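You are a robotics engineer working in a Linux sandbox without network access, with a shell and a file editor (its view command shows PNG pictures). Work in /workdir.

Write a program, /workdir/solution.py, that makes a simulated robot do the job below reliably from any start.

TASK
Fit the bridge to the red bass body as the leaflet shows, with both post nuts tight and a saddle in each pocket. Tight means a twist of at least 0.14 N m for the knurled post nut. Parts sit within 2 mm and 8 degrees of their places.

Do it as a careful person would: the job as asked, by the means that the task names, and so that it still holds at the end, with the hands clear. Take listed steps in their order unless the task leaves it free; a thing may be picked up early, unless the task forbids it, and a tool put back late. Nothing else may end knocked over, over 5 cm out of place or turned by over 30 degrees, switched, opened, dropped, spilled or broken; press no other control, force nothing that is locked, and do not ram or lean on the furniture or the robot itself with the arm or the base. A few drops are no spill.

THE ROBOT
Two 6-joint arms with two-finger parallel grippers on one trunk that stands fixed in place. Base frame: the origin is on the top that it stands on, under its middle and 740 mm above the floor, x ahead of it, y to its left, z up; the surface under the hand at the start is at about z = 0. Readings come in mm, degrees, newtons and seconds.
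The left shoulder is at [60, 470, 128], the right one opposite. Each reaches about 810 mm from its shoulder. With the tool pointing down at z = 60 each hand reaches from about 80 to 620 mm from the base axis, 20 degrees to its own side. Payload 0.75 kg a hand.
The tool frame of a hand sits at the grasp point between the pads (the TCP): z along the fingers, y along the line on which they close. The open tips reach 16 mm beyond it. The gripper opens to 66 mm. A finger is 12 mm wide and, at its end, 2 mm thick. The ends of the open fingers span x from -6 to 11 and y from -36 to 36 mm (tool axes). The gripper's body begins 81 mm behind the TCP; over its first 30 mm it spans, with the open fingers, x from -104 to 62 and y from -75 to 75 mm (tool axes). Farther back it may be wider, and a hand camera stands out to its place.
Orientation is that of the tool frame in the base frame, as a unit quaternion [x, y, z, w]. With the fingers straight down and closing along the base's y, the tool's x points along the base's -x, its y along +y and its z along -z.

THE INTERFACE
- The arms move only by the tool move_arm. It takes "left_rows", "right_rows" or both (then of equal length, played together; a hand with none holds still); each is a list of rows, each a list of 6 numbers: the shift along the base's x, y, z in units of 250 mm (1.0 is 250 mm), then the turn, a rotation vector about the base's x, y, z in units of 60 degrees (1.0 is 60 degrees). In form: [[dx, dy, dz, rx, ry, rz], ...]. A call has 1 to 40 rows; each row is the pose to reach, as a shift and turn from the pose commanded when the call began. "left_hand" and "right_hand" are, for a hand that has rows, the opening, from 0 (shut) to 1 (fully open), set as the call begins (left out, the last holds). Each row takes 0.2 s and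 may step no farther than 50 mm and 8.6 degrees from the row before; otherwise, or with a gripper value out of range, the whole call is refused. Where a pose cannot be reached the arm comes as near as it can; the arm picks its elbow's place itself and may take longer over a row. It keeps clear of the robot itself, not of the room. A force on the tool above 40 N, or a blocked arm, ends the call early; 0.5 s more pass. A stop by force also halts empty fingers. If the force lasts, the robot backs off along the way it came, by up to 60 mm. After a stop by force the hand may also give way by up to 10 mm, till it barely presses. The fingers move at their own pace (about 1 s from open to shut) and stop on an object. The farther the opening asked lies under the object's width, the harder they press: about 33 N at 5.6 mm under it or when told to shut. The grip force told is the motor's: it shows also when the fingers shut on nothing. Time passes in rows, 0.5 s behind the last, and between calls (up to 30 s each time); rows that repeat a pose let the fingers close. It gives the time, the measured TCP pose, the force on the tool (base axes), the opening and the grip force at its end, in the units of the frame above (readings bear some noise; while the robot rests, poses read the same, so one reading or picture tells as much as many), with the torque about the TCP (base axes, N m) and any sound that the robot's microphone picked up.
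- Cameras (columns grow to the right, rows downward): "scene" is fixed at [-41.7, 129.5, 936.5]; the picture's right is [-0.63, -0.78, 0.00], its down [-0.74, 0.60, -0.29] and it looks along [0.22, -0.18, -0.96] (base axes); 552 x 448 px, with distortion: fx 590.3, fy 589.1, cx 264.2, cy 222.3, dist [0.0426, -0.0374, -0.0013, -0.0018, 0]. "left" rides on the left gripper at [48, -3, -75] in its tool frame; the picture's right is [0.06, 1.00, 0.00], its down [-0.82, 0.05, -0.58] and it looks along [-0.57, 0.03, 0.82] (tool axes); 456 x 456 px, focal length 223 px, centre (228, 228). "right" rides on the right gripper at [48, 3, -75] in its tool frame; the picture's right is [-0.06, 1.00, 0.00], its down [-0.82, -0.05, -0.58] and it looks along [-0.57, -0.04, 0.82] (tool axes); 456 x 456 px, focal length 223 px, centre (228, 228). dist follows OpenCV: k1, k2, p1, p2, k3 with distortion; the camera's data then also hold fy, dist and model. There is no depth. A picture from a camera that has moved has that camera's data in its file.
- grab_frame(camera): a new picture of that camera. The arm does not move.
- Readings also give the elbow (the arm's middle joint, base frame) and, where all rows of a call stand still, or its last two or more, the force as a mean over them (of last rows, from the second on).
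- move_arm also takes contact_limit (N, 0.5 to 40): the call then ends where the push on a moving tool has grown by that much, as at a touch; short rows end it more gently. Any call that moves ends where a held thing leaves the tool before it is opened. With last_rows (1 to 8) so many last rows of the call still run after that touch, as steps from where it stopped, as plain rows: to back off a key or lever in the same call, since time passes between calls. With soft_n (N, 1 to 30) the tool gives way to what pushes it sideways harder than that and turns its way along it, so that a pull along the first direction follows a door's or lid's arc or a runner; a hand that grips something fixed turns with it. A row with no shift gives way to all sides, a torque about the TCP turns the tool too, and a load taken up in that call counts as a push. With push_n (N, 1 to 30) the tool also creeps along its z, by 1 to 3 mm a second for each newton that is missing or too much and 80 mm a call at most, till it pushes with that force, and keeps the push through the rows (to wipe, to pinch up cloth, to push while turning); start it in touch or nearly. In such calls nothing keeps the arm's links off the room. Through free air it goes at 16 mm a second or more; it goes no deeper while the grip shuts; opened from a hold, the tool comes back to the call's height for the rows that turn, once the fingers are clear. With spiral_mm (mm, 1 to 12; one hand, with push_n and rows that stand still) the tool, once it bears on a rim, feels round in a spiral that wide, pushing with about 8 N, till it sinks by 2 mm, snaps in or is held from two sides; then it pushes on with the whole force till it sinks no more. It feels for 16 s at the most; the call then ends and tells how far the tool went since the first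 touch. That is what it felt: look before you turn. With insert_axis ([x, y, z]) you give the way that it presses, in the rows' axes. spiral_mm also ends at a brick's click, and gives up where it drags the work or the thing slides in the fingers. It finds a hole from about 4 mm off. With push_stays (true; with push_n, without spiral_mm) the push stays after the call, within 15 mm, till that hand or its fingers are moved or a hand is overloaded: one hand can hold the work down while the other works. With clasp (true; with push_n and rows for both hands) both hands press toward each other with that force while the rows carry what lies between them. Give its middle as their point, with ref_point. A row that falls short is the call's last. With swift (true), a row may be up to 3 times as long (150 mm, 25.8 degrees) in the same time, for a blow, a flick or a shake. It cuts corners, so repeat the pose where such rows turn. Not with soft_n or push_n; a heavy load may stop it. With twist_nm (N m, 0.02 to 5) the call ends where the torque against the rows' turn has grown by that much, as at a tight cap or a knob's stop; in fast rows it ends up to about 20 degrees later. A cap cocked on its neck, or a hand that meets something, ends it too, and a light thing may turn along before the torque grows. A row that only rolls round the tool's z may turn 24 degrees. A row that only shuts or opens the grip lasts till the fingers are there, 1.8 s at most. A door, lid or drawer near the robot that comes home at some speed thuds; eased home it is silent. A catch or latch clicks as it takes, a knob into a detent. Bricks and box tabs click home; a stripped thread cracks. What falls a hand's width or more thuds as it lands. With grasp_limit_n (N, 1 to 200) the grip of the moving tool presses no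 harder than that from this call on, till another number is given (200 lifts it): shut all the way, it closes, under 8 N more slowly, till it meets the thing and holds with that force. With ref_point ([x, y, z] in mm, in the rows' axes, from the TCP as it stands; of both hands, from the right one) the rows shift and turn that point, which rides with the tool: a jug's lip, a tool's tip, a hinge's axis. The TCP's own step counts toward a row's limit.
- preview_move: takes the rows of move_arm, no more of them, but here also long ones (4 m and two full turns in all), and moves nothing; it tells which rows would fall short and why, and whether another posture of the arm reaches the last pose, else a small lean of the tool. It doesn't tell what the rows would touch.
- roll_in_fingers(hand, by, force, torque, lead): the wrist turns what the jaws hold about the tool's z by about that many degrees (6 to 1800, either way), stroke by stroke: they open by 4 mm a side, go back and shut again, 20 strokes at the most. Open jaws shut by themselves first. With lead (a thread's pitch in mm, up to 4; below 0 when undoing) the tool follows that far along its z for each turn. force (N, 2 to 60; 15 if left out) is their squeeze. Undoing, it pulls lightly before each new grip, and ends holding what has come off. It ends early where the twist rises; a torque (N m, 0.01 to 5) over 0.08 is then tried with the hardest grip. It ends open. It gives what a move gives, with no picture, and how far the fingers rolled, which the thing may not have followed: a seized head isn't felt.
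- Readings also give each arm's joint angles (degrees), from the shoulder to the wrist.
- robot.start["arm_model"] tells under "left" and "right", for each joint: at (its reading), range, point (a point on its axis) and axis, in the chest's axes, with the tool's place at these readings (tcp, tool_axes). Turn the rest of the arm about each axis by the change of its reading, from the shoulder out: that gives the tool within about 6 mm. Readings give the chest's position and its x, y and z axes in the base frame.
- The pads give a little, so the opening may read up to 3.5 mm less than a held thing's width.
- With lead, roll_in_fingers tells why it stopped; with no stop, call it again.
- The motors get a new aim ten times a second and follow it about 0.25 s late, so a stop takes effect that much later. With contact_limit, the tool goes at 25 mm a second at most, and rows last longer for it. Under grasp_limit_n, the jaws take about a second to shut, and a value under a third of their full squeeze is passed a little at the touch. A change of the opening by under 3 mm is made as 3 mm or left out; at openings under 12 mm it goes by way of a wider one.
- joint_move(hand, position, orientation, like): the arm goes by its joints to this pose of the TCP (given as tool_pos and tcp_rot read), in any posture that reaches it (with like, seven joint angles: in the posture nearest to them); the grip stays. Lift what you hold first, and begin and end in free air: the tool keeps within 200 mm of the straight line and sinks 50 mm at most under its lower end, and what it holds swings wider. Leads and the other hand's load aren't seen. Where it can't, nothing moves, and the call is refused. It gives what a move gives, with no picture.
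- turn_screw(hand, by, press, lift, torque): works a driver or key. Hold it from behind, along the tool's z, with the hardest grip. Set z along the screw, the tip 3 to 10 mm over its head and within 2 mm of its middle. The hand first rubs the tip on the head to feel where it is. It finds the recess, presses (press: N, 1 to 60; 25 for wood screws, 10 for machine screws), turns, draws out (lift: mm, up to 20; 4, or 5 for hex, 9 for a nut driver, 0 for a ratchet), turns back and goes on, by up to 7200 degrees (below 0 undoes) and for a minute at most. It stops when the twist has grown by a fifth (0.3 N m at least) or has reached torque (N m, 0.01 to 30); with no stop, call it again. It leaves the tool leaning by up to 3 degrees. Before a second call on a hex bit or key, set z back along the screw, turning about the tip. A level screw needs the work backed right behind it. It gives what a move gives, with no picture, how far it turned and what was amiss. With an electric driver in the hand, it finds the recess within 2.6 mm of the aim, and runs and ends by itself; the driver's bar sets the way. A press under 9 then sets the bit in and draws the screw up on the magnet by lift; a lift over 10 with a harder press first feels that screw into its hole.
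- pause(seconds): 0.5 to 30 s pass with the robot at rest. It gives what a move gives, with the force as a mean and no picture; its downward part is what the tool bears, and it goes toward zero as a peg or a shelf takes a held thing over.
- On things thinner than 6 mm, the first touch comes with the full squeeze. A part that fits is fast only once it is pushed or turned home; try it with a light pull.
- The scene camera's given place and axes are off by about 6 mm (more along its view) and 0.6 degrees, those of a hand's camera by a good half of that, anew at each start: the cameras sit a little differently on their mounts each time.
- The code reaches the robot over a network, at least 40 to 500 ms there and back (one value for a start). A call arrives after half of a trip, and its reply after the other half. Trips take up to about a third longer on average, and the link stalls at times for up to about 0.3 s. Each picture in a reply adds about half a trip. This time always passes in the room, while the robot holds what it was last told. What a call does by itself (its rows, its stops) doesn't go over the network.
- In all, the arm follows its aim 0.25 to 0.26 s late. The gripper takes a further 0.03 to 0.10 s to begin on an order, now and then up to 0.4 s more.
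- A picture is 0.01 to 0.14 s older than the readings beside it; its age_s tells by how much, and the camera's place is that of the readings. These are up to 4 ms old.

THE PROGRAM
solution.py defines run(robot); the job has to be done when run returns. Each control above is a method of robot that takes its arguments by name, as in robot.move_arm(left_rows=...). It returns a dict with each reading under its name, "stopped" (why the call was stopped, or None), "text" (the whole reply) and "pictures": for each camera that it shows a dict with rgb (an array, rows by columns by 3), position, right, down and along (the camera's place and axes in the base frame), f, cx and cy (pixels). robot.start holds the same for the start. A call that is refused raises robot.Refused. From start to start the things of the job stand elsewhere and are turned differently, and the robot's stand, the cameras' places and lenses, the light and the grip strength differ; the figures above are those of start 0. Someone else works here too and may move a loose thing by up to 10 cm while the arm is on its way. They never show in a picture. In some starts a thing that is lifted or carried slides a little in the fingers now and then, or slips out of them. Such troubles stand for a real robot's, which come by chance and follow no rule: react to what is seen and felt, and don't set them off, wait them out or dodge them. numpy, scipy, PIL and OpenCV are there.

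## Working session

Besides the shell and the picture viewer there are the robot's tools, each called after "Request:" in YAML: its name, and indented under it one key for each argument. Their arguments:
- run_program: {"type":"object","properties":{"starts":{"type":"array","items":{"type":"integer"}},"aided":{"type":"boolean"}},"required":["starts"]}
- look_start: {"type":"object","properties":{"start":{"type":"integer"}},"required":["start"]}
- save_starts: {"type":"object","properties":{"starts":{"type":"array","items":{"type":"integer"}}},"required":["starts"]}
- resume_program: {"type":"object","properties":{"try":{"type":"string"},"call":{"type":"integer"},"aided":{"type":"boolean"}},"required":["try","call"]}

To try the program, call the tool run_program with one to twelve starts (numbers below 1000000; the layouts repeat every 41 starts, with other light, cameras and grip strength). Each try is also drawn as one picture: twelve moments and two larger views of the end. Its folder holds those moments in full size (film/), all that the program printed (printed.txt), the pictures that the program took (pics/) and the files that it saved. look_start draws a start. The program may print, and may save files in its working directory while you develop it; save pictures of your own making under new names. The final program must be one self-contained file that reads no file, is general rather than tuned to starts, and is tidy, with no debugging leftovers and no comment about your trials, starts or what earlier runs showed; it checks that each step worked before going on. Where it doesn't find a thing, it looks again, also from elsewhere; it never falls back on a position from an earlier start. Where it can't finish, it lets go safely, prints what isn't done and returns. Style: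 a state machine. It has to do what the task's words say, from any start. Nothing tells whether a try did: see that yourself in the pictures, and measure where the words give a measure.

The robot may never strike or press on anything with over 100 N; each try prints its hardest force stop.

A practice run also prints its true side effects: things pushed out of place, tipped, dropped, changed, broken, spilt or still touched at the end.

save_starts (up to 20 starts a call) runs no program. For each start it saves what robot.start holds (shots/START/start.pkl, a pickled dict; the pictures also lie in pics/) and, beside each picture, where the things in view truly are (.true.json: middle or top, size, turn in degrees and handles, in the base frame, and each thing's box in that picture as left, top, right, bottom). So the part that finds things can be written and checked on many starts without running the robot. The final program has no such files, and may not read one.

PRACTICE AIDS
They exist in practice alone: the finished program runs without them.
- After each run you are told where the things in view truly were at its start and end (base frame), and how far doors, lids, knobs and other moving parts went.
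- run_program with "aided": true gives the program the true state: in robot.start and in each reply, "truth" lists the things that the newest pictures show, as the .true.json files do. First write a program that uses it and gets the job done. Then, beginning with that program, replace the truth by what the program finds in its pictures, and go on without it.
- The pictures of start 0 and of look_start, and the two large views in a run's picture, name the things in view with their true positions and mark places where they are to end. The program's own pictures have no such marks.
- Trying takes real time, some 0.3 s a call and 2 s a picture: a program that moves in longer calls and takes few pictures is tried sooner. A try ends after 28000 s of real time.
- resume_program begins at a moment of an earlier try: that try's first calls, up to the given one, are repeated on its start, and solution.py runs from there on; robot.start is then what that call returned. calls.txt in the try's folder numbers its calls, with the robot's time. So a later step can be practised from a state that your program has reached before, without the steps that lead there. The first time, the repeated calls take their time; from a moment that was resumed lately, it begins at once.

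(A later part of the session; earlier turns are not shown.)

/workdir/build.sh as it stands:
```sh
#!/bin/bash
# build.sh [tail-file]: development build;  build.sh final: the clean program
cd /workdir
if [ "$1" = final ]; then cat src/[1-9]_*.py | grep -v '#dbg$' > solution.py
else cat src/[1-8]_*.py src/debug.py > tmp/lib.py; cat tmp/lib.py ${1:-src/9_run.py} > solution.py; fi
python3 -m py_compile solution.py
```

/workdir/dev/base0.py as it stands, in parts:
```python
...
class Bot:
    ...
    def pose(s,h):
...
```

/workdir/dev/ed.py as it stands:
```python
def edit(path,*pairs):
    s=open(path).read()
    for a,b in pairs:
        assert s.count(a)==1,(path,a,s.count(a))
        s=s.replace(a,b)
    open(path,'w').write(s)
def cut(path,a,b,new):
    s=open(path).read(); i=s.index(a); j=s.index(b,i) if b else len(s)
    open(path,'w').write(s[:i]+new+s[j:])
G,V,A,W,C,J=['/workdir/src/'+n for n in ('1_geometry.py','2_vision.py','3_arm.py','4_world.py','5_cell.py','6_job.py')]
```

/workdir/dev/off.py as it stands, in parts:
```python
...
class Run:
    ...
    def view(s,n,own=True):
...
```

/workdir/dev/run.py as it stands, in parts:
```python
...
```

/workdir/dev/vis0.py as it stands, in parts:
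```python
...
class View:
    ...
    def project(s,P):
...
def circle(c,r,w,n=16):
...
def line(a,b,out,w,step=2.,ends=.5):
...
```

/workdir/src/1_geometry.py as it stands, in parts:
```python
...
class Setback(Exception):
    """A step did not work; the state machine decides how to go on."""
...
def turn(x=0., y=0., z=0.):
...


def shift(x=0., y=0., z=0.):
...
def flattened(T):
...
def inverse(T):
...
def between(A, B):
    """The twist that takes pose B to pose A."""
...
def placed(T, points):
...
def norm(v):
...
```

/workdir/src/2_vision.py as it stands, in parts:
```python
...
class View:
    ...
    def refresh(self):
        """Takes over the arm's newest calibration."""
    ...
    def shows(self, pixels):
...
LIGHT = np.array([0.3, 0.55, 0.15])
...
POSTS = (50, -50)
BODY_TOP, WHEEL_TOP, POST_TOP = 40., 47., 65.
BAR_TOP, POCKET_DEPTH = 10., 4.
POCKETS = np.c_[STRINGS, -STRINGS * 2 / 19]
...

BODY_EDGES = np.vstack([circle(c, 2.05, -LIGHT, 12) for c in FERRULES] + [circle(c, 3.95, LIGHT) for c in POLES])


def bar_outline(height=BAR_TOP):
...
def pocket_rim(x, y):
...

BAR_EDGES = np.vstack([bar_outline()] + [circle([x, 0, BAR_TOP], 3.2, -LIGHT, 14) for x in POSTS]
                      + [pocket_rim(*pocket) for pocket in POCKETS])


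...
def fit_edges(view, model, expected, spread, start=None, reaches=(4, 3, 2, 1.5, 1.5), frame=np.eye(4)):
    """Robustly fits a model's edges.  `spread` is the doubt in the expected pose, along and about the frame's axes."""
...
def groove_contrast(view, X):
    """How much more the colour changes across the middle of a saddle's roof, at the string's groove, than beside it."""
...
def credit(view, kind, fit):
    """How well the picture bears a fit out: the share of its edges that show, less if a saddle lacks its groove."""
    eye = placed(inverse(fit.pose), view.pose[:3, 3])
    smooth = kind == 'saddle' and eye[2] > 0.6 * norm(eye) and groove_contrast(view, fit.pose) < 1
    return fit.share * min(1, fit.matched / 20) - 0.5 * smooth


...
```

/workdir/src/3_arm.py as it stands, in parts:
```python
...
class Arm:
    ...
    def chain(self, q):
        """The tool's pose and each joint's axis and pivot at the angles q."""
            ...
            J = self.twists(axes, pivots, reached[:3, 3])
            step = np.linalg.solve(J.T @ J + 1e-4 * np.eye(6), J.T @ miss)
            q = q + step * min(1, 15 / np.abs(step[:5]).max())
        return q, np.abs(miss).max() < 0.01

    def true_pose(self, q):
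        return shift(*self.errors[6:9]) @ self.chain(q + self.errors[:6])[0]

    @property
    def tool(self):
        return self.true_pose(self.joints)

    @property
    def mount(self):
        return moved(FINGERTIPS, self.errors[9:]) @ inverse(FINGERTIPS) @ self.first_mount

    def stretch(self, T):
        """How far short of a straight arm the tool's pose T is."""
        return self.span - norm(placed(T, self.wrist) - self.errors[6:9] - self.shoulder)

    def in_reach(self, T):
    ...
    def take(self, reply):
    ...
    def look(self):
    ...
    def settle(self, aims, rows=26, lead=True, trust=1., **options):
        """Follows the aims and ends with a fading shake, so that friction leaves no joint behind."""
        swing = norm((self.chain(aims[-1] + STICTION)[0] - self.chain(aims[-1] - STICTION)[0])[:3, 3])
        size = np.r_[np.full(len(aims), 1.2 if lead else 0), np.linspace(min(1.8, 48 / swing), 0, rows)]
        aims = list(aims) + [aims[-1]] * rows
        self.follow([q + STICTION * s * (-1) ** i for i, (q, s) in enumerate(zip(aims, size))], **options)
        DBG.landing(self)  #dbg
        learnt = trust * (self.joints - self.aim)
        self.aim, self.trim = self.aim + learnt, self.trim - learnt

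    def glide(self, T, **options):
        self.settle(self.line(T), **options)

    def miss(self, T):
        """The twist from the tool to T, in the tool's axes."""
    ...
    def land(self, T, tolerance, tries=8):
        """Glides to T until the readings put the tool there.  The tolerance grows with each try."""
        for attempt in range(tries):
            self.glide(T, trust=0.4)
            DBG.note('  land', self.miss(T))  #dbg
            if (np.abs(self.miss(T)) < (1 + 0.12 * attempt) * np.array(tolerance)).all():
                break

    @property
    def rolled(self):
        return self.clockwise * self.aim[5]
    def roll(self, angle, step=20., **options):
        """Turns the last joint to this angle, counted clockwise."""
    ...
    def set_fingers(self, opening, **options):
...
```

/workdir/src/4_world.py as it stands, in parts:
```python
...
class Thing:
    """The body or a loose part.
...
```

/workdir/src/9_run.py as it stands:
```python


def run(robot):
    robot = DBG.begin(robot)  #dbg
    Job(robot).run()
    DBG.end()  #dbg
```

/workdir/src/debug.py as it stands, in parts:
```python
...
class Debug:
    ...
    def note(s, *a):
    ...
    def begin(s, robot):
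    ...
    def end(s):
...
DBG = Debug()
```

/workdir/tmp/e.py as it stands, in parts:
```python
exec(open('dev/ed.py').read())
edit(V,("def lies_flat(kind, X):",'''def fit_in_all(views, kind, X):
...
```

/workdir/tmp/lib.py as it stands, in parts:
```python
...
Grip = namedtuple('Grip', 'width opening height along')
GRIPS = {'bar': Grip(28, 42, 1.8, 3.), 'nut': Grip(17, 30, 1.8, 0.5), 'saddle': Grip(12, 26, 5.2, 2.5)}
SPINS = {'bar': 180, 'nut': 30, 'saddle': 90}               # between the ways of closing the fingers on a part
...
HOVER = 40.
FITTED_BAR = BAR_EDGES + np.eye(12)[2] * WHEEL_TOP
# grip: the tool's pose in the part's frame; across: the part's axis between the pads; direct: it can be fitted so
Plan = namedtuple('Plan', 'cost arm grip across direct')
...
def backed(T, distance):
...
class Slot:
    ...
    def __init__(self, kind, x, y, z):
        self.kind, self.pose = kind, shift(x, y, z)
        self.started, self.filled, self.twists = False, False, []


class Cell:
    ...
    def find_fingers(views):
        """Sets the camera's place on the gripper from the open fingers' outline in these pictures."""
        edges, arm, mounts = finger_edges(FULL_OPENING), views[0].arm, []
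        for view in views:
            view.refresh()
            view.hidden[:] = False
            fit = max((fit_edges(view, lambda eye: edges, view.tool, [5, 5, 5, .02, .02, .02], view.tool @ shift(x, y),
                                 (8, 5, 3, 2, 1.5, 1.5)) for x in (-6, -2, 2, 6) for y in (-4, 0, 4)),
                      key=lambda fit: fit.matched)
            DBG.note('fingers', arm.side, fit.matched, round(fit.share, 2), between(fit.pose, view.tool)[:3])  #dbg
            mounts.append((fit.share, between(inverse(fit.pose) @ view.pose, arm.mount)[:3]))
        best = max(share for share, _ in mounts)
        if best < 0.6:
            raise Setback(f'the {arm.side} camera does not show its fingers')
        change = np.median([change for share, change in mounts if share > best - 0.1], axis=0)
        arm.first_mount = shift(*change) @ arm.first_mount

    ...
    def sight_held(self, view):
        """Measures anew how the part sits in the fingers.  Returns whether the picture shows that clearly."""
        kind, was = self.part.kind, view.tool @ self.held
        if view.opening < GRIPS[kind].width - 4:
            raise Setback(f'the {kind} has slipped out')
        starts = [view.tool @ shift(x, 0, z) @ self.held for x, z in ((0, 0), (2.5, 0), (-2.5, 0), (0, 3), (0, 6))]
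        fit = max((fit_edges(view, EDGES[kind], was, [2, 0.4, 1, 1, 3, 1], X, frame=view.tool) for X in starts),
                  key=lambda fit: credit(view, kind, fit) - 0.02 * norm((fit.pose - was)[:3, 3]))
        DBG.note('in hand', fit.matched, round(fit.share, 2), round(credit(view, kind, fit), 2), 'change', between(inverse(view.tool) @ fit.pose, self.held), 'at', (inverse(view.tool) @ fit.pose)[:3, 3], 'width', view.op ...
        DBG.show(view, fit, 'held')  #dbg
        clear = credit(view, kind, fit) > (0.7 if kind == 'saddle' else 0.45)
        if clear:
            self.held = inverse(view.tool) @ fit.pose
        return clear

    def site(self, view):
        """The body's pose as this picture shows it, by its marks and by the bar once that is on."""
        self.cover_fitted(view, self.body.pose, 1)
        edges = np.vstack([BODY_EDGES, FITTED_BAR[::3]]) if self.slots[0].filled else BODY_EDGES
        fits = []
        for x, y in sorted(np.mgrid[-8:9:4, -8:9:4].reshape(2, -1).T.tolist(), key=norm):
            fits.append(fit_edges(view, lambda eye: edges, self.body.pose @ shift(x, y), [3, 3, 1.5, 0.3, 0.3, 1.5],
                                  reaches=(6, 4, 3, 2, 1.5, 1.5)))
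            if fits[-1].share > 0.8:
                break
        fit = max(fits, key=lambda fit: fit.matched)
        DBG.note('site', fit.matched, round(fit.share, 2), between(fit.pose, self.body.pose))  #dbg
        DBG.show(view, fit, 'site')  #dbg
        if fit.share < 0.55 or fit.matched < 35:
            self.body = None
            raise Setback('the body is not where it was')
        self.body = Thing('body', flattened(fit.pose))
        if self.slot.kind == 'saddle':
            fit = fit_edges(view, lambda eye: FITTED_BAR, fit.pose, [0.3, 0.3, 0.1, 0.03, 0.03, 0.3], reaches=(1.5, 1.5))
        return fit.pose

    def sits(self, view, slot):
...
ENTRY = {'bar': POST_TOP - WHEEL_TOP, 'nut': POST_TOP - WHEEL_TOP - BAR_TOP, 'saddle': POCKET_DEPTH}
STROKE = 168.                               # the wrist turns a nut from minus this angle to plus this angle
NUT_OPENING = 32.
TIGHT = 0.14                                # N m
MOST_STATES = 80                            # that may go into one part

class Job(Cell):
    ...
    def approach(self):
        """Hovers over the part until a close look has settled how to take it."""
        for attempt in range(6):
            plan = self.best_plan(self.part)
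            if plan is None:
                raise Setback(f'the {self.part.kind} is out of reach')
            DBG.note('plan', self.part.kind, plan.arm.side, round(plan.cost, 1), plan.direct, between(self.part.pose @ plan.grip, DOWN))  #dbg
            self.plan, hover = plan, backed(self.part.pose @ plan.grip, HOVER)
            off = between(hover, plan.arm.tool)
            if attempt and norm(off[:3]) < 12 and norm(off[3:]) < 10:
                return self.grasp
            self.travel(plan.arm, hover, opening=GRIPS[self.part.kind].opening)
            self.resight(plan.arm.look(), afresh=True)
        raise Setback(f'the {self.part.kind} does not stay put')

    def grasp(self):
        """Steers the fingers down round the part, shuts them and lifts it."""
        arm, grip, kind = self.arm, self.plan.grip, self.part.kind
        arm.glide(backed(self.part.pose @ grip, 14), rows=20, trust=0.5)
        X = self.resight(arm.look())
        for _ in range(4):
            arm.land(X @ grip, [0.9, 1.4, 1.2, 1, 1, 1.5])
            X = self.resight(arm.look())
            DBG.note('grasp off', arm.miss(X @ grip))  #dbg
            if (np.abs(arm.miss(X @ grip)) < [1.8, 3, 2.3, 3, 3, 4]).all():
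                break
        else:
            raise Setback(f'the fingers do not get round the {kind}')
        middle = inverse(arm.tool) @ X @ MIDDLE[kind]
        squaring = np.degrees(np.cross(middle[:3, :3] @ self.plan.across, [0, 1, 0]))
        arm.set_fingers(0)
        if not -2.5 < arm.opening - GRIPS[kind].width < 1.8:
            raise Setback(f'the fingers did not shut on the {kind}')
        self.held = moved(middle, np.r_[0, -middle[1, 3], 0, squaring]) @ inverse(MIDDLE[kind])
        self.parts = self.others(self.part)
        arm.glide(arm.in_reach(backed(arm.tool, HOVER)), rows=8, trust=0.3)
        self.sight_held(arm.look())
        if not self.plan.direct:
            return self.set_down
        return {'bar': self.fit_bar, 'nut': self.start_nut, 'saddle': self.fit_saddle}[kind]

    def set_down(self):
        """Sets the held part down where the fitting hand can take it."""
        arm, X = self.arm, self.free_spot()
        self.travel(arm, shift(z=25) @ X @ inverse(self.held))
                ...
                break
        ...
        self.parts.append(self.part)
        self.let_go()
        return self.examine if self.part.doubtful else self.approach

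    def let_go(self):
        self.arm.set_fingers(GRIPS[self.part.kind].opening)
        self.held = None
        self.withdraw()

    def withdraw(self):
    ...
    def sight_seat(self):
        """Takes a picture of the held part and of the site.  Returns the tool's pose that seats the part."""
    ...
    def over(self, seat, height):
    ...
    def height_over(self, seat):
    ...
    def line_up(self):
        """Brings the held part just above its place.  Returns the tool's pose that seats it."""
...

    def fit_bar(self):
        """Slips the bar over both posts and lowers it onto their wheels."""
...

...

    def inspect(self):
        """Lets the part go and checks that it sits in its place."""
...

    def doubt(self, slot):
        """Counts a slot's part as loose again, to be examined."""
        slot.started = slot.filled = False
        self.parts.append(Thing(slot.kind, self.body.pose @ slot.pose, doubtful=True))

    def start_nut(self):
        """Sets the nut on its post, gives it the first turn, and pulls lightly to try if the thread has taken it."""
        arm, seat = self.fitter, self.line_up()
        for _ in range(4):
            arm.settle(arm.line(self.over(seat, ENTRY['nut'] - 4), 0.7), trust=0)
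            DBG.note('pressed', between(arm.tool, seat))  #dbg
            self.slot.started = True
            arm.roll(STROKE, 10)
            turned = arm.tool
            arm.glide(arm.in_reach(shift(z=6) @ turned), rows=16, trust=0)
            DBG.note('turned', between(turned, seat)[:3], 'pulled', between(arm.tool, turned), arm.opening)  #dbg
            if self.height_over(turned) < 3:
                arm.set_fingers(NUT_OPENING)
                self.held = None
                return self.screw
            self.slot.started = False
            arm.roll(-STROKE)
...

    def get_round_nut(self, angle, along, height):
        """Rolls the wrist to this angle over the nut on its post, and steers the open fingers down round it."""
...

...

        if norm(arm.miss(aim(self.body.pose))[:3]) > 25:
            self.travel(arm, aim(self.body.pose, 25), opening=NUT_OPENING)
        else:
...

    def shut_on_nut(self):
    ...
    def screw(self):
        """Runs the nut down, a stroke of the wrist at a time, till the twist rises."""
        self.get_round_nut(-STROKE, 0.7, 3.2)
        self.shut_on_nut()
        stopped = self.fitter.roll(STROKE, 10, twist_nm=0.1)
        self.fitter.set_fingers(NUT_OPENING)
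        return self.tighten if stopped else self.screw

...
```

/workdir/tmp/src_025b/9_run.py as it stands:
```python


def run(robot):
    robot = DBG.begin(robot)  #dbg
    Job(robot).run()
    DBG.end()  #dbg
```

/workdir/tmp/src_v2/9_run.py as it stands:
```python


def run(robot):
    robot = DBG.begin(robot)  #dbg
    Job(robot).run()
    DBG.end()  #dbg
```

```bash
cd /workdir && cat > tmp/e1.py <<'E'
exec(open('dev/ed.py').read())
edit(V,
("""BAR_EDGES = np.vstack([bar_outline()] + [circle([x, 0, BAR_TOP], 3.2, -LIGHT, 14) for x in POSTS]
                      + [pocket_rim(*pocket) for pocket in POCKETS])
""","""POCKET_EDGES = np.vstack([pocket_rim(*pocket) for pocket in POCKETS])
BAR_EDGES = np.vstack([bar_outline(), POCKET_EDGES] + [circle([x, 0, BAR_TOP], 3.2, -LIGHT, 14) for x in POSTS])
"""),
("""    smooth = kind == 'saddle' and eye[2] > 0.6 * norm(eye) and groove_contrast(view, fit.pose) < 1
""","""    roof_shows = eye[2] > 0.6 * norm(eye) and view.shows(view.project(placed(fit.pose, RIDGE))).all()
    smooth = kind == 'saddle' and roof_shows and groove_contrast(view, fit.pose) < 1
"""),
("""
BODY_EDGES =""","""RIDGE = np.array([[x, 0, 15.15] for x in (-4, 0, 4)])

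BODY_EDGES ="""))
edit(A,
("""        learnt = trust * (self.joints - self.aim)
""","""        learnt = trust * (not self.blocked) * (self.joints - self.aim)
"""),
("""    def glide(self, T, **options):""","""    @property
    def blocked(self):
        return self.reply[self.side + '_wrist_force'][2] > 8

    def glide(self, T, **options):"""),
("""        for attempt in range(tries):
            self.glide(T, trust=0.4)
            DBG.note('  land', self.miss(T))  #dbg
            if (np.abs(self.miss(T)) < (1 + 0.12 * attempt) * np.array(tolerance)).all():
                break
""","""        for attempt in range(tries):
            if (np.abs(self.miss(T)) < (0.88 + 0.12 * attempt) * np.array(tolerance)).all():
                break
            self.glide(T, trust=0.4)
            DBG.note('  land', self.miss(T), np.array(self.reply[self.side + '_wrist_force']))  #dbg
            if self.blocked:
                break
"""))
edit(C,
("Grip(28, 42, 1.8, 3.), 'nut': Grip(17, 30, 1.8, 0.5), 'saddle': Grip(12, 26, 5.2, 2.5)","Grip(28, 44, 1.8, 3.), 'nut': Grip(17, 33, 1.8, 0.5), 'saddle': Grip(12, 28, 5.2, 2.5)"),
("""FITTED_BAR = BAR_EDGES + np.eye(12)[2] * WHEEL_TOP
""","""BRIDGE_EDGES = np.vstack([BODY_EDGES, bar_outline(WHEEL_TOP + BAR_TOP)])
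SEAT_EDGES = np.vstack([bar_outline(), POCKET_EDGES]) + np.eye(12)[2] * WHEEL_TOP
"""),
("clear = credit(view, kind, fit) > (0.7 if kind == 'saddle' else 0.45)","clear = credit(view, kind, fit) > 0.5"),
("""        edges = np.vstack([BODY_EDGES, FITTED_BAR[::3]]) if self.slots[0].filled else BODY_EDGES
        fits = []
""","""        edges, fits = BRIDGE_EDGES if self.slots[0].filled else BODY_EDGES, []
"""),
("self.body.pose @ shift(x, y), [3, 3, 1.5, 0.3, 0.3, 1.5],","self.body.pose @ shift(x, y), [3, 3, 0.7, 0.3, 0.3, 1.5],"),
("""        if fit.share < 0.55 or fit.matched < 35:
            self.body = None
            raise Setback('the body is not where it was')
        self.body = Thing('body', flattened(fit.pose))
        if self.slot.kind == 'saddle':
            fit = fit_edges(view, lambda eye: FITTED_BAR, fit.pose, [0.3, 0.3, 0.1, 0.03, 0.03, 0.3], reaches=(1.5, 1.5))
        return fit.pose
""","""        if fit.share < 0.5:
            self.body = None
            raise Setback('the body is not where it was')
        if fit.matched < 25:
            return self.body.pose
        self.body = Thing('body', shift(z=fit.pose[2, 3]) @ flattened(fit.pose))
        if self.slot.kind == 'saddle':
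            spread = [0.3, 0.3, 0.1, 0.03, 0.03, 0.3]
            fit = fit_edges(view, lambda eye: SEAT_EDGES, fit.pose, spread, reaches=(1.5, 1.5))
        return fit.pose
"""),
("""        view.refresh()
        kind, place = slot.kind, self.site(view) @ slot.pose
        view.refresh()
""","""        view.refresh()
        kind, place = slot.kind, self.site(view) @ slot.pose
        view.refresh()                      # takes the masks off the fitted parts
"""),
("self.started, self.filled, self.twists = False, False, []","self.started, self.filled, self.strokes, self.twists = False, False, 0, []"))
edit(J,
("""            off = between(hover, plan.arm.tool)
            if attempt and norm(off[:3]) < 12 and norm(off[3:]) < 10:
""","""            off = plan.arm.miss(hover)
            if attempt and norm(off[:2]) < 4 + 2 * attempt and abs(off[2]) < 14 and norm(off[3:]) < 10:
"""),
("""        for _ in range(4):
            arm.land(X @ grip, [0.9, 1.4, 1.2, 1, 1, 1.5])
""","""        for _ in range(4):
            arm.land(backed(X @ grip, 14), [4, 3, 6, 2, 2, 3], 4)
            arm.land(X @ grip, [0.9, 1.4, 1.2, 1, 1, 1.5])
"""),
("""        slot.started = slot.filled = False
""","""        slot.started, slot.filled, slot.strokes = False, False, 0
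"""),
("""        self.get_round_nut(-STROKE, 0.7, 3.2)
        self.shut_on_nut()
""","""        self.slot.strokes += 1
        if self.slot.strokes > MOST_STROKES:
            self.doubt(self.slot)
            raise Setback('the nut turns without going down')
        self.get_round_nut(-STROKE, 0.7, 3.2)
        self.shut_on_nut()
"""),
("""MOST_STATES = 80 ""","""MOST_STROKES = 14                           # twice as many as the post's thread takes
MOST_STATES = 80 """),
("NUT_OPENING = 32.\n",""))
cut(J,"    def fit_bar(self):","    def inspect(self):",'''    def press(self, seat, height, enough):
        """Lowers the held part to this height over its seat, and aims deeper till it is truly below `enough`."""
        arm = self.fitter
        for deeper in (0, 2.5, 5):
            arm.settle(arm.line(self.over(seat, height - deeper), 0.8), trust=0)
            off = (arm.tool @ self.held - seat @ self.held)[:3, 3]
            DBG.note('pressed', off, np.array(arm.reply[arm.side + '_wrist_force']))  #dbg
            if off[2] < enough or norm(off[:2]) > 2.5 or arm.blocked:
                return

    def start_over(self, seat):
        """Lifts the held part off what it has met, and aims anew."""
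        self.fitter.land(self.over(seat, ENTRY[self.slot.kind] + 3), [0.8, 0.8, 2, 0.5, 0.5, 0.6], 3)
        return self.sight_seat()

    def fit_bar(self):
        """Slips the bar over both posts and lowers it onto their wheels."""
        seat = self.line_up()
        for _ in range(6):
            self.press(seat, ENTRY['bar'] - 5, ENTRY['bar'] - 2.5)
            seat = self.sight_seat()
            if self.height_over(seat) < ENTRY['bar'] - 1.5:
                self.press(seat, -1, 1.5)
                seat = self.sight_seat()
                if self.height_over(seat) < 2.5:
                    return self.inspect
            seat = self.start_over(seat)
        raise Setback('the bar does not go over the posts')

    def fit_saddle(self):
        """Lowers the saddle into its pocket."""
        seat = self.line_up()
        for _ in range(6):
            self.press(seat, -0.5, 1.6)
            place = seat @ self.held
            self.sight_held(self.fitter.look())
            if self.height_over(place @ inverse(self.held)) < 2.2:
                return self.inspect
            seat = self.start_over(seat)
        raise Setback('the saddle does not go into its pocket')

''')
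cut(J,"    def start_nut(self):","    def get_round_nut(",'''    def start_nut(self):
        """Sets the nut on its post and gives it the first turn."""
        arm, seat = self.fitter, self.line_up()
        for _ in range(6):
            self.press(seat, 2, ENTRY['nut'] - 3)
            seat = self.sight_seat()
            if self.height_over(seat) < ENTRY['nut'] - 1.5:
                self.slot.started = True
                arm.roll(STROKE, 10)
                DBG.note('turned', between(arm.tool, seat)[:3], np.array(arm.reply[arm.side + '_wrist_force']))  #dbg
                self.open_fingers()
                return self.screw
            seat = self.start_over(seat)
        raise Setback('the nut does not go onto its post')

''')
s=open(J).read()
s=s.replace("self.fitter.set_fingers(NUT_OPENING)","self.open_fingers()").replace("arm.set_fingers(NUT_OPENING)","self.open_fingers()").replace("opening=NUT_OPENING","opening=GRIPS['nut'].opening")
open(J,'w').write(s)
edit(J,("""    def let_go(self):
        self.arm.set_fingers(GRIPS[self.part.kind].opening)
        self.held = None
        self.withdraw()
""","""    def open_fingers(self):
        self.arm.set_fingers(GRIPS[self.slot.kind].opening)
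        self.held = None
"""),
("""        self.let_go()
        return self.examine""","""        self.open_fingers()
        self.withdraw()
        return self.examine"""),
("""        self.let_go()
        self.slot.filled""","""        self.open_fingers()
        self.withdraw()
        self.slot.filled"""))
E
python3 tmp/e1.py && grep -n "NUT_OPENING\|let_go\|FITTED_BAR" src/*.py; ./build.sh dev/run.py && echo ok
```

```text
ok
```

```bash
cd /workdir && cat > tmp/e2.py <<'E'
exec(open('dev/ed.py').read())
edit(A,
("""            if (np.abs(self.miss(T)) < (0.88 + 0.12 * attempt) * np.array(tolerance)).all():
                break
""","""            misses = [between(inverse(tool) @ T, np.eye(4)) for tool in (self.tool, self.true_pose(self.aim))]
            if (np.abs(misses) < (0.88 + 0.12 * attempt) * np.array(tolerance)).all():
                break
"""))
E
python3 tmp/e2.py
cat > dev/x8.py <<'E'
class Exp(Job):
    def tighten(job):
        arm, robot = job.fitter, job.robot
        def yaw():
            T = [t for t in robot.grab_frame(camera=arm.side)['truth'] if 'nut' in t['name']]
            return min(T, key=lambda t: norm(np.array(t['centre']) - arm.tool[:3, 3]))['yaw']
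        def twist(): return -arm.chain(arm.joints)[0][:3, 2] @ arm.reply[arm.side + '_wrist_torque']
        def series(name, step, n, every=1):
            out = []
            for i in range(n):
                arm.roll(arm.rolled + step, 1.5); t = twist()
                out.append((arm.clockwise * arm.joints[5], t, arm.opening, yaw() if i % every == 0 else np.nan))
            print('X', name, ' '.join('%.1f/%.2f/%.1f/%.0f' % o for o in out))
        job.get_round_nut(-100, 2.2, 2.2); print('X yaw', yaw())
        series('free', 3, 10, 99)
        arm.set_fingers(0); print('X grip', arm.reply[arm.side + '_gripper_force'], yaw())
        series('on', 3, 16, 2)
        series('back', -3, 30, 2)
        series('on', 2, 50, 2)
        for step in (4, 10, 20):
            job.open_fingers(); job.get_round_nut(-160, 2.2, 2.2); arm.set_fingers(0)
            st = arm.roll(160, step); print('X sweep', step, st, yaw(), twist())
        job.open_fingers(); job.get_round_nut(0, 2.2, 2.2)
        series('free', -3, 8, 99)
        arm.set_fingers(0)
        series('back', -3, 24, 2)
        series('on', 3, 30, 3)
        job.open_fingers(); job.get_round_nut(0, 2.2, 2.2)
        for tq in (0.17, 0.3):
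            r = arm.take(robot.roll_in_fingers(hand=arm.side, by=200, force=60, torque=tq, lead=1.0))
            print('X roll', tq, [l for l in r['text'].split('\n') if not l.startswith(('left_', 'right_', 'chest', 'clock'))], yaw())
        return None
def run(robot):
    import traceback, contextlib
    robot = DBG.begin(robot); out = open('trace.txt', 'w', 1)
    with contextlib.redirect_stdout(out):
        try: Exp(robot).run()
        except Exception: traceback.print_exc(file=out)
        DBG.end()
    print('done')
E
./build.sh dev/x8.py
```

```text
(no output)
```

Request:
run_program:
  starts: [34,21]
  aided: true

```text
start 34: the program ran to its end; ended at 1878 s after 529 calls; force stops 0; side effects: none; picture: runs/031_start34/film.png
truly, at the start (base frame, mm): bridge bar middle [403.0, -39.0, 5.0], turned -108.0 degrees; brass saddle middle [519.0, -48.0, 8.0], turned 20.0 degrees; brass saddle middle [185.0, -235.0, 8.0], turned -2.0 degrees; brass saddle middle [113.0, -63.0, 8.0], turned -165.0 degrees; brass saddle middle [345.0, 38.0, 8.0], turned 112.0 degrees; knurled post nut middle [589.0, 45.0, 5.0], turned 147.0 degrees; knurled post nut middle [80.0, -155.0, 5.0], turned -139.0 degrees; alnico bar middle [358.0, 485.0, 18.0], turned -90.0 degrees; red bass body middle [383.0, -374.0, 32.0], turned -90.0 degrees; brass base plate middle [283.0, 485.0, 26.0], turned -90.0 degrees; pickup leaflet middle [642.0, 300.0, 133.0], turned -90.0 degrees; bridge leaflet middle [642.0, -230.0, 133.0], turned -90.0 degrees; pole piece middle [301.0, 161.0, 19.0], turned 90.0 degrees; pole piece middle [265.0, 161.0, 19.0], turned 90.0 degrees
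truly, at the end (base frame, mm): bridge bar middle [384.0, -240.0, 52.0], turned -90.0 degrees; brass saddle middle [519.0, -48.0, 8.0], turned 20.0 degrees; brass saddle middle [185.0, -235.0, 8.0], turned -2.0 degrees; brass saddle middle [113.0, -63.0, 8.0], turned -165.0 degrees; brass saddle middle [345.0, 38.0, 8.0], turned 112.0 degrees; knurled post nut middle [589.0, 45.0, 5.0], turned 147.0 degrees; knurled post nut middle [434.0, -240.0, 62.0], turned -68.0 degrees; red bass body middle [383.0, -374.0, 32.0], turned -90.0 degrees; brass base plate middle [283.0, 485.0, 26.0], turned -90.0 degrees; alnico bar middle [358.0, 485.0, 18.0], turned -90.0 degrees; pole piece middle [301.0, 161.0, 19.0], turned 90.0 degrees; pole piece middle [265.0, 161.0, 19.0], turned 90.0 degrees; pole piece middle [301.0, 127.0, 19.0], turned 90.0 degrees; pickup leaflet middle [642.0, 300.0, 133.0], turned -90.0 degrees; bridge leaflet middle [642.0, -230.0, 133.0], turned -90.0 degrees; wound coil middle [368.0, 110.0, 6.0], turned -88.0 degrees
done

start 21: the program ran to its end; ended at 2015 s after 551 calls; force stops 0; side effects: none; picture: runs/031_start21/film.png
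truly, at the start (base frame, mm): bridge bar middle [448.0, -112.0, 5.0], turned -95.0 degrees; brass saddle middle [231.0, -12.0, 8.0], turned 132.0 degrees; brass saddle middle [269.0, -116.0, 8.0], turned -121.0 degrees; brass saddle middle [370.0, -44.0, 8.0], turned 20.0 degrees; brass saddle middle [286.0, -74.0, 8.0], turned 125.0 degrees; knurled post nut middle [528.0, 10.0, 5.0], turned 85.0 degrees; knurled post nut middle [351.0, -88.0, 5.0], turned -105.0 degrees; pole piece middle [301.0, 59.0, 19.0], turned 90.0 degrees; pole piece middle [265.0, 59.0, 19.0], turned 90.0 degrees; pole piece middle [301.0, 93.0, 19.0], turned 90.0 degrees; pole piece middle [265.0, 93.0, 19.0], turned 90.0 degrees; pole piece middle [301.0, 127.0, 19.0], turned 90.0 degrees; pole piece middle [265.0, 127.0, 19.0], turned 90.0 degrees; wound coil middle [368.0, 110.0, 6.0], turned -88.0 degrees; pole piece middle [301.0, 161.0, 19.0], turned 90.0 degrees; pole piece middle [265.0, 161.0, 19.0], turned 90.0 degrees
truly, at the end (base frame, mm): bridge bar middle [382.0, -240.0, 52.0], turned -90.0 degrees; brass saddle middle [231.0, -12.0, 8.0], turned 132.0 degrees; brass saddle middle [269.0, -116.0, 8.0], turned -121.0 degrees; brass saddle middle [370.0, -44.0, 8.0], turned 20.0 degrees; brass saddle middle [286.0, -74.0, 8.0], turned 125.0 degrees; knurled post nut middle [528.0, 10.0, 5.0], turned 85.0 degrees; knurled post nut middle [420.0, -98.0, 5.0], turned 165.0 degrees; red bass body middle [382.0, -374.0, 32.0], turned -90.0 degrees; pole piece middle [301.0, 161.0, 19.0], turned 90.0 degrees; pole piece middle [301.0, 127.0, 19.0], turned 90.0 degrees; pickup leaflet middle [642.0, 300.0, 133.0], turned -90.0 degrees; pole piece middle [265.0, 127.0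, 19.0], turned 90.0 degrees; bridge leaflet middle [650.0, -269.0, 133.0], turned -91.0 degrees; wound coil middle [368.0, 110.0, 6.0], turned -88.0 degrees; pole piece middle [301.0, 93.0, 19.0], turned 90.0 degrees; pole piece middle [265.0, 93.0, 19.0], turned 90.0 degrees
done
```

```bash
cd /workdir && for s in 34 21; do grep -E "^X|pressed|turned|Setback|Trace|Error" runs/031_start$s/trace.txt | cut -c1-1300; done
```

```text
#50 pressed [-0.37  0.05 13.09] [-3.7 -2.2 -3. ]
#53 pressed [ 0.8  -0.52 -0.55] [2.9 1.8 0.4]
#91 pressed [2.47 0.68 5.52] [6.7 3.5 3.2]
#93 turned [ 3.16 -1.65  5.79] [-0.6 -1.6  1.9]
Setback: the nut is off its post
#145 pressed [-0.61  0.04  2.73] [3.8 2.6 1.5]
#147 turned [-0.31 -0.49  3.12] [-1.5 -1.  -0.6]
Setback: the nut turns without going down
#281 pressed [ 3.07 -0.37  5.57] [7.1 3.  3.4]
#283 turned [ 2.96 -2.44  6.09] [-2.2 -2.8  0.8]
Setback: the nut turns without going down
#420 pressed [-0.74 -0.47  0.48] [-0.8 -1.5 -2.7]
#422 turned [ 0.04 -0.17  1.18] [ 0.4  1.8 -0.1]
Setback: the nut turns without going down
#51 pressed [ 0.16  0.31 12.1 ] [ 2.7  1.7 -1.3]
#54 pressed [-0.18 -0.2  -0.18] [-2.  -2.  -2.7]
#75 pressed [2.39 1.44 5.69] [5.6 3.2 2.3]
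#77 turned [ 2.54 -1.06  5.7 ] [-0.5 -2.   1.6]
Setback: the nut is off its post
#128 pressed [1.13 2.16 5.47] [1.4 1.1 0.7]
#129 pressed [-0.03  0.87  5.07] [2.7 2.1 7.5]
#130 pressed [-0.39 -0.37 -2.04] [5.3 2.1 1.6]
#132 turned [-0.28 -0.75 -1.74] [ 0.4 -0.4 -1. ]
Setback: the nut turns without going down
#272 pressed [1.56 0.97 5.31] [1.9 0.3 2.2]
#273 pressed [3.73 1.78 4.81] [5.5 2.9 6.4]
#275 turned [ 3.79 -3.14  5.33] [4.5 1.1 9.5]
Setback: the nut turns without going down
#416 pressed [1.07 2.23 4.83] [5.6 3.8 7.1]
#418 turned [-0.33 -0.44  2.89] [-1.3 -1.6 -1.5]
Setback: the nut turns without going down
```

```bash
cd /workdir && for s in 34 21; do echo == $s; grep -E "pressed|turned|Setback|part from|centre|== start_nut|in hand" runs/031_start$s/trace.txt | awk '/centre/{c++; if(c>3) next} !/centre/{c=0} {print}' | sed -n '14,200p' | grep -v "in hand" | cut -c1-150; done
```

```text
== 34
#83 == start_nut 1
#85 part from place [   0.9     0.57   28.35   -0.61    0.6  -159.79] ('TRUE', [435.0, -239.0, 92.0], 65.0, 0)
#90 part from place [   0.48   -0.41   12.47   -0.76    1.06 -160.06] ('TRUE', [435.0, -240.0, 76.0], 65.0, 0)
#91 pressed [2.47 0.68 5.52] [6.7 3.5 3.2]
#92 part from place [   2.62    0.35    5.58    0.72    1.39 -160.34] ('TRUE', [437.0, -239.0, 69.0], 65.0, 0)
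#93 turned [ 3.16 -1.65  5.79] [-0.6 -1.6  1.9]
#100 centre [-0.34  0.06  1.27  0.   -0.18 -0.06] ('TRUE', [439.0, -242.0, 66.0], 82.0, 38)
#107 centre [-0.02  0.75 -0.23 -0.17 -0.07 -0.07] ('TRUE', [458.0, -224.0, 45.0], -97.0, 180)
Setback: the nut is off its post
#138 == start_nut 1
#141 part from place [  0.57   0.44  26.92  -0.19  -0.24 -39.95] ('TRUE', [435.0, -239.0, 90.0], -139.0, 180)
#144 part from place [  0.06  -0.59  11.45   0.46   0.02 -40.35] ('TRUE', [434.0, -240.0, 75.0], -140.0, 180)
#145 pressed [-0.61  0.04  2.73] [3.8 2.6 1.5]
#146 part from place [ -0.44  -0.23   2.68   0.93   0.38 -40.5 ] ('TRUE', [434.0, -240.0, 66.0], -140.0, 180)
#147 turned [-0.31 -0.49  3.12] [-1.5 -1.  -0.6]
#153 centre [-0.28  0.34  0.87  0.06 -0.26  0.06] ('TRUE', [434.0, -240.0, 62.0], -118.0, 180)
#161 centre [ 0.41  1.07  1.33 -0.05  0.    0.03] ('TRUE', [434.0, -240.0, 62.0], -93.0, 180)
#170 centre [-0.65 -0.87 -0.47 -0.1  -0.05  0.04] ('TRUE', [434.0, -240.0, 62.0], -65.0, 180)
Setback: the nut turns without going down
#273 == start_nut 1
#276 part from place [   0.24   -0.99   25.54   -1.27    0.99 -159.85] ('TRUE', [435.0, -240.0, 89.0], 65.0, 179)
#280 part from place [   0.22    0.07   11.82   -0.65    1.59 -160.26] ('TRUE', [435.0, -239.0, 75.0], 65.0, 179)
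#281 pressed [ 3.07 -0.37  5.57] [7.1 3.  3.4]
#282 part from place [   3.51   -0.49    5.79    1.15    2.44 -160.43] ('TRUE', [437.0, -240.0, 69.0], 64.0, 180)
#283 turned [ 2.96 -2.44  6.09] [-2.2 -2.8  0.8]
#291 centre [ 0.58 -0.83 -0.74 -0.04  0.25 -0.05] ('TRUE', [439.0, -243.0, 66.0], 80.0, 143)
#299 centre [ 0.31  0.13  0.08 -0.18 -0.07  0.16] ('TRUE', [436.0, -238.0, 66.0], 118.0, 141)
#306 centre [-0.27 -0.55  0.24  0.14  0.03  0.28] ('TRUE', [433.0, -240.0, 62.0], 134.0, 180)
Setback: the nut turns without going down
#411 == start_nut 1
#414 part from place [   0.48   -0.87   27.68    0.46    0.92 -159.93] ('TRUE', [435.0, -240.0, 91.0], -71.0, 180)
#419 part from place [  -0.08   -0.17   11.24    0.51    1.41 -160.16] ('TRUE', [434.0, -240.0, 75.0], -71.0, 180)
#420 pressed [-0.74 -0.47  0.48] [-0.8 -1.5 -2.7]
#421 part from place [  -0.49   -0.47    0.57    0.07    0.79 -160.17] ('TRUE', [434.0, -240.0, 64.0], -71.0, 180)
#422 turned [ 0.04 -0.17  1.18] [ 0.4  1.8 -0.1]
#428 centre [-0.47  1.06  0.11  0.04  0.04  0.05] ('TRUE', [434.0, -240.0, 62.0], -47.0, 180)
#435 centre [-0.47  0.51 -0.35  0.1  -0.1  -0.07] ('TRUE', [434.0, -240.0, 62.0], -21.0, 180)
#443 centre [-0.3   0.08  0.8  -0.09 -0.01  0.03] ('TRUE', [433.0, -240.0, 62.0], 3.0, 180)
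Setback: the nut turns without going down
== 21
#70 part from place [  1.49  -0.4   23.94   0.26   0.38 170.35] ('TRUE', [435.0, -240.0, 87.0], 66.0, 0)
#74 part from place [ -0.5   -0.67   9.8    0.61  -0.09 170.37] ('TRUE', [433.0, -240.0, 73.0], 66.0, 0)
#75 pressed [2.39 1.44 5.69] [5.6 3.2 2.3]
#76 part from place [  2.14   1.41   5.7    0.11  -0.42 170.44] ('TRUE', [436.0, -238.0, 69.0], 66.0, 0)
#77 turned [ 2.54 -1.06  5.7 ] [-0.5 -2.   1.6]
#82 centre [ 0.61  1.12  1.07  0.03 -0.11  0.23] ('TRUE', [439.0, -239.0, 67.0], 83.0, 63)
#90 centre [ 0.23 -0.6  -0.3  -0.05  0.19 -0.13] ('TRUE', [409.0, -240.0, 62.0], 45.0, 180)
Setback: the nut is off its post
#120 == start_nut 1
#122 part from place [  -2.21   -0.75   25.08   -0.2    -0.83 -159.76] ('TRUE', [431.0, -240.0, 89.0], -119.0, 179)
#127 part from place [   0.15    0.74   11.57    0.7    -0.33 -159.48] ('TRUE', [434.0, -238.0, 75.0], -119.0, 179)
#128 pressed [1.13 2.16 5.47] [1.4 1.1 0.7]
#129 pressed [-0.03  0.87  5.07] [2.7 2.1 7.5]
#130 pressed [-0.39 -0.37 -2.04] [5.3 2.1 1.6]
#131 part from place [  -0.68   -0.12   -1.94   -0.75   -0.34 -159.78] ('TRUE', [433.0, -239.0, 62.0], -118.0, 179)
#132 turned [-0.28 -0.75 -1.74] [ 0.4 -0.4 -1. ]
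#139 centre [ 0.71 -0.93  0.71 -0.05  0.15  0.22] ('TRUE', [434.0, -240.0, 62.0], -94.0, 180)
#147 centre [ 0.5  -1.28 -0.86 -0.03  0.12  0.11] ('TRUE', [434.0, -240.0, 62.0], -69.0, 180)
#155 centre [-0.16  0.69 -0.64  0.09 -0.09  0.11] ('TRUE', [434.0, -240.0, 62.0], -47.0, 180)
Setback: the nut turns without going down
#266 == start_nut 1
#268 part from place [-0.43 -1.23 25.11  0.05  1.1  20.36] ('TRUE', [434.0, -240.0, 89.0], -68.0, 180)
#271 part from place [ 0.25  0.61 12.23  0.25  1.08 20.75] ('TRUE', [434.0, -239.0, 76.0], -68.0, 180)
#272 pressed [1.56 0.97 5.31] [1.9 0.3 2.2]
#273 pressed [3.73 1.78 4.81] [5.5 2.9 6.4]
#274 part from place [ 3.6   1.88  5.43  0.42  0.99 20.68] ('TRUE', [437.0, -237.0, 69.0], -67.0, 179)
#275 turned [ 3.79 -3.14  5.33] [4.5 1.1 9.5]
#282 centre [ 0.16  0.1  -0.9  -0.05  0.08  0.23] ('TRUE', [439.0, -243.0, 66.0], -44.0, 142)
#291 centre [-0.76 -0.87  0.03 -0.11 -0.22  0.25] ('TRUE', [433.0, -240.0, 62.0], -3.0, 180)
#299 centre [-0.91 -0.85  0.5   0.   -0.32 -0.12] ('TRUE', [433.0, -240.0, 62.0], 22.0, 180)
Setback: the nut turns without going down
#410 == start_nut 1
#412 part from place [   0.28   -0.98   24.21    0.11   -0.91 -159.34] ('TRUE', [434.0, -240.0, 88.0], 153.0, 179)
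#415 part from place [   0.39    0.77   12.54    0.46   -0.27 -159.38] ('TRUE', [434.0, -239.0, 76.0], 153.0, 179)
#416 pressed [1.07 2.23 4.83] [5.6 3.8 7.1]
#417 part from place [   0.43    2.39    5.19    1.04   -0.31 -159.57] ('TRUE', [434.0, -237.0, 69.0], 153.0, 179)
#418 turned [-0.33 -0.44  2.89] [-1.3 -1.6 -1.5]
#423 centre [ 0.63  0.44 -0.81  0.09 -0.07 -0.13] ('TRUE', [434.0, -240.0, 62.0], 178.0, 180)
#430 centre [-0.12 -0.73 -0.86  0.08  0.14 -0.11] ('TRUE', [434.0, -240.0, 62.0], -155.0, 180)
#438 centre [-0.3  -0.75 -0.04 -0.13 -0.16 -0.22] ('TRUE', [433.0, -240.0, 62.0], -131.0, 180)
Setback: the nut turns without going down
```

```bash
cd /workdir && for s in 7 10 14 21; do echo == $s; grep -E "pressed|turned|part from|centre|== start_nut" runs/029_start$s/trace.txt | awk '/== start_nut/{on=1;c=0} /centre/{c++; if(c>2) on=0} on{print}' | cut -c1-140; done
```

```text
== 7
#90 == start_nut 1
#93 part from place [   0.39    0.77   25.81    0.03    0.35 -151.39] ('TRUE', [434.0, -138.0, 89.0], 128.0, 1)
#97 part from place [  -0.47   -0.09   11.01   -0.11    0.5  -151.32] ('TRUE', [433.0, -139.0, 74.0], 128.0, 0)
#98 pressed [-0.42 -0.72  4.31  0.03  0.03 -0.15]
#100 turned [-0.22 -1.61  4.01] pulled [-1.4   0.01  0.21 -0.26  0.51  0.01] 16.7
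#105 centre [ 0.11 -0.68  0.94  0.05 -0.01 -0.05] ('TRUE', [431.0, -140.0, 67.0], 155.0, 0)
#112 centre [-0.18  0.35  0.83  0.02 -0.2  -0.02] ('TRUE', [431.0, -140.0, 66.0], -175.0, 0)
#199 == start_nut 2
#202 part from place [   0.44   -0.62   27.13   -0.2    -0.49 -172.56] ('TRUE', [332.0, -140.0, 90.0], -131.0, 1)
#205 part from place [  -0.12    0.29   12.17   -0.86   -0.59 -172.62] ('TRUE', [331.0, -139.0, 75.0], -131.0, 1)
#206 pressed [-0.07 -0.1   4.4  -0.07  0.11  0.16]
#208 turned [ 0.03 -0.1   4.1 ] pulled [-0.11 -0.08  6.39  0.01  0.01  0.18] 16.7
#210 part from place [  -0.37   -2.18   11.9     3.72    2.79 -172.91] ('TRUE', [331.0, -141.0, 75.0], -121.0, 5)
#211 pressed [-0.39 -0.39  4.02 -0.12  0.19  0.2 ]
#213 turned [-0.88 -0.3   2.92] pulled [-1.72 -0.99  0.3  -0.49  0.37  0.1 ] 16.3
#218 centre [-0.88  0.    0.34  0.05 -0.05  0.1 ] ('TRUE', [329.0, -141.0, 67.0], -102.0, 0)
#225 centre [-0.12 -0.49  0.57  0.04 -0.01 -0.02] ('TRUE', [329.0, -141.0, 66.0], -74.0, 0)
== 10
#80 == start_nut 1
#83 part from place [   0.05   -1.14   25.17   -1.43   -0.77 -162.96] ('TRUE', [384.0, -290.0, 88.0], 28.0, 1)
#86 part from place [  -0.41    0.3    11.31   -0.76   -0.04 -162.81] ('TRUE', [383.0, -289.0, 74.0], 28.0, 1)
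#87 pressed [ 1.89  1.73  6.17  0.38 -0.5  -0.15]
#89 turned [1.62 0.72 6.11] pulled [-0.28  0.37  3.42  0.13  0.19  0.15] 16.4
#91 part from place [   0.67    0.47   10.26   -1.2     0.26 -163.26] ('TRUE', [385.0, -288.0, 74.0], 33.0, 1)
#92 pressed [-1.81  0.43  5.07  0.04 -0.08  0.1 ]
#94 turned [-1.91  0.51  3.55] pulled [-3.65  0.66  0.28 -0.14  0.92  0.06] 16.4
#100 centre [ 0.57  0.06 -0.39 -0.05  0.09 -0.03] ('TRUE', [378.0, -288.0, 67.0], 57.0, 0)
#107 centre [-0.7   0.41  0.6  -0.03 -0.23  0.11] ('TRUE', [378.0, -288.0, 66.0], 84.0, 0)
#177 == start_nut 2
#180 part from place [   1.1    -1.65   26.43    0.21   -0.62 -153.49] ('TRUE', [279.0, -291.0, 90.0], -2.0, 1)
#185 part from place [   0.53   -0.03   10.99   -1.67   -0.52 -153.84] ('TRUE', [279.0, -290.0, 74.0], -2.0, 0)
#186 pressed [-0.5  -0.17  4.48  0.02 -0.19 -0.37]
#188 turned [-0.29 -0.17  3.88] pulled [-3.19 -1.53  0.39 -0.45  1.07  0.15] 16.4
#193 centre [ 0.07 -0.24  0.11  0.12 -0.12 -0.04] ('TRUE', [274.0, -292.0, 67.0], 36.0, 0)
#201 centre [-0.4  -0.56  0.29 -0.22 -0.23 -0.08] ('TRUE', [274.0, -292.0, 66.0], 64.0, 0)
== 14
#109 == start_nut 1
#112 part from place [  -0.67   -0.08   24.58    1.09    0.99 -144.42] ('TRUE', [433.0, -89.0, 89.0], 26.0, 1)
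#118 part from place [   0.46    0.5    10.2     1.07    0.53 -144.28] ('TRUE', [434.0, -88.0, 74.0], 26.0, 1)
#119 pressed [ 0.34 -0.39  3.2  -0.09 -0.01 -0.14]
#121 turned [ 0.25 -0.68  2.4 ] pulled [-0.9   0.02  0.39 -0.37  0.45  0.11] 16.6
#126 centre [-0.58 -0.76  0.29  0.02  0.04  0.26] ('TRUE', [432.0, -90.0, 67.0], 45.0, 0)
#135 centre [ 0.31  0.37  1.29 -0.17 -0.13 -0.14] ('TRUE', [432.0, -90.0, 66.0], 72.0, 0)
#273 == start_nut 2
#276 part from place [   3.05   -0.72   24.64   -0.88    0.1  -136.08] ('TRUE', [335.0, -90.0, 88.0], -150.0, 0)
#279 part from place [   0.56    0.04   10.48    0.9     1.33 -135.75] ('TRUE', [332.0, -89.0, 74.0], -150.0, 1)
#280 pressed [ 0.38  0.    4.   -0.03  0.2   0.14]
#282 turned [-0.32  0.28  2.98] pulled [-1.03 -0.78  0.37 -0.82  0.43  0.01] 16.4
#287 centre [-0.41  0.21  0.7  -0.08  0.07 -0.01] ('TRUE', [330.0, -91.0, 67.0], -125.0, 0)
#294 centre [-0.38 -0.63  0.32 -0.04 -0.09  0.08] ('TRUE', [330.0, -91.0, 66.0], -98.0, 0)
== 21
#64 == start_nut 1
#67 part from place [   0.12    0.77   26.08   -0.84   -0.48 -159.85] ('TRUE', [435.0, -239.0, 90.0], 96.0, 0)
#71 part from place [  -0.     -0.39   10.53   -0.86    0.07 -160.27] ('TRUE', [434.0, -240.0, 74.0], 95.0, 0)
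#72 pressed [-1.08 -0.17  4.13 -0.05  0.07 -0.11]
#74 turned [-1.37 -1.07  3.23] pulled [-2.    0.7   0.21 -0.38  0.34  0.36] 16.6
#79 centre [ 0.47  0.55 -0.87  0.13  0.12  0.13] ('TRUE', [431.0, -240.0, 67.0], 120.0, 0)
#86 centre [ 0.36  0.62  0.61  0.05 -0.12 -0.11] ('TRUE', [431.0, -240.0, 66.0], 148.0, 0)
#176 == start_nut 2
#179 part from place [  -1.53   -0.53   23.27   -2.08    0.99 -151.39] ('TRUE', [330.0, -240.0, 87.0], -68.0, 1)
#182 part from place [   0.35    1.03   11.67   -2.05   -0.03 -150.87] ('TRUE', [332.0, -239.0, 75.0], -67.0, 1)
#183 pressed [ 1.62  0.3   5.36  0.12  0.02 -0.06]
#185 turned [-0.88 -0.9   4.47] pulled [-4.5  -2.41  0.52 -0.71  1.18 -0.1 ] 16.6
#191 centre [ 0.03 -0.17  0.46 -0.07  0.15  0.12] ('TRUE', [326.0, -242.0, 67.0], -140.0, 0)
#198 centre [ 0.21  0.57 -0.91 -0.08 -0.03  0.12] ('TRUE', [326.0, -243.0, 67.0], -113.0, 0)
```

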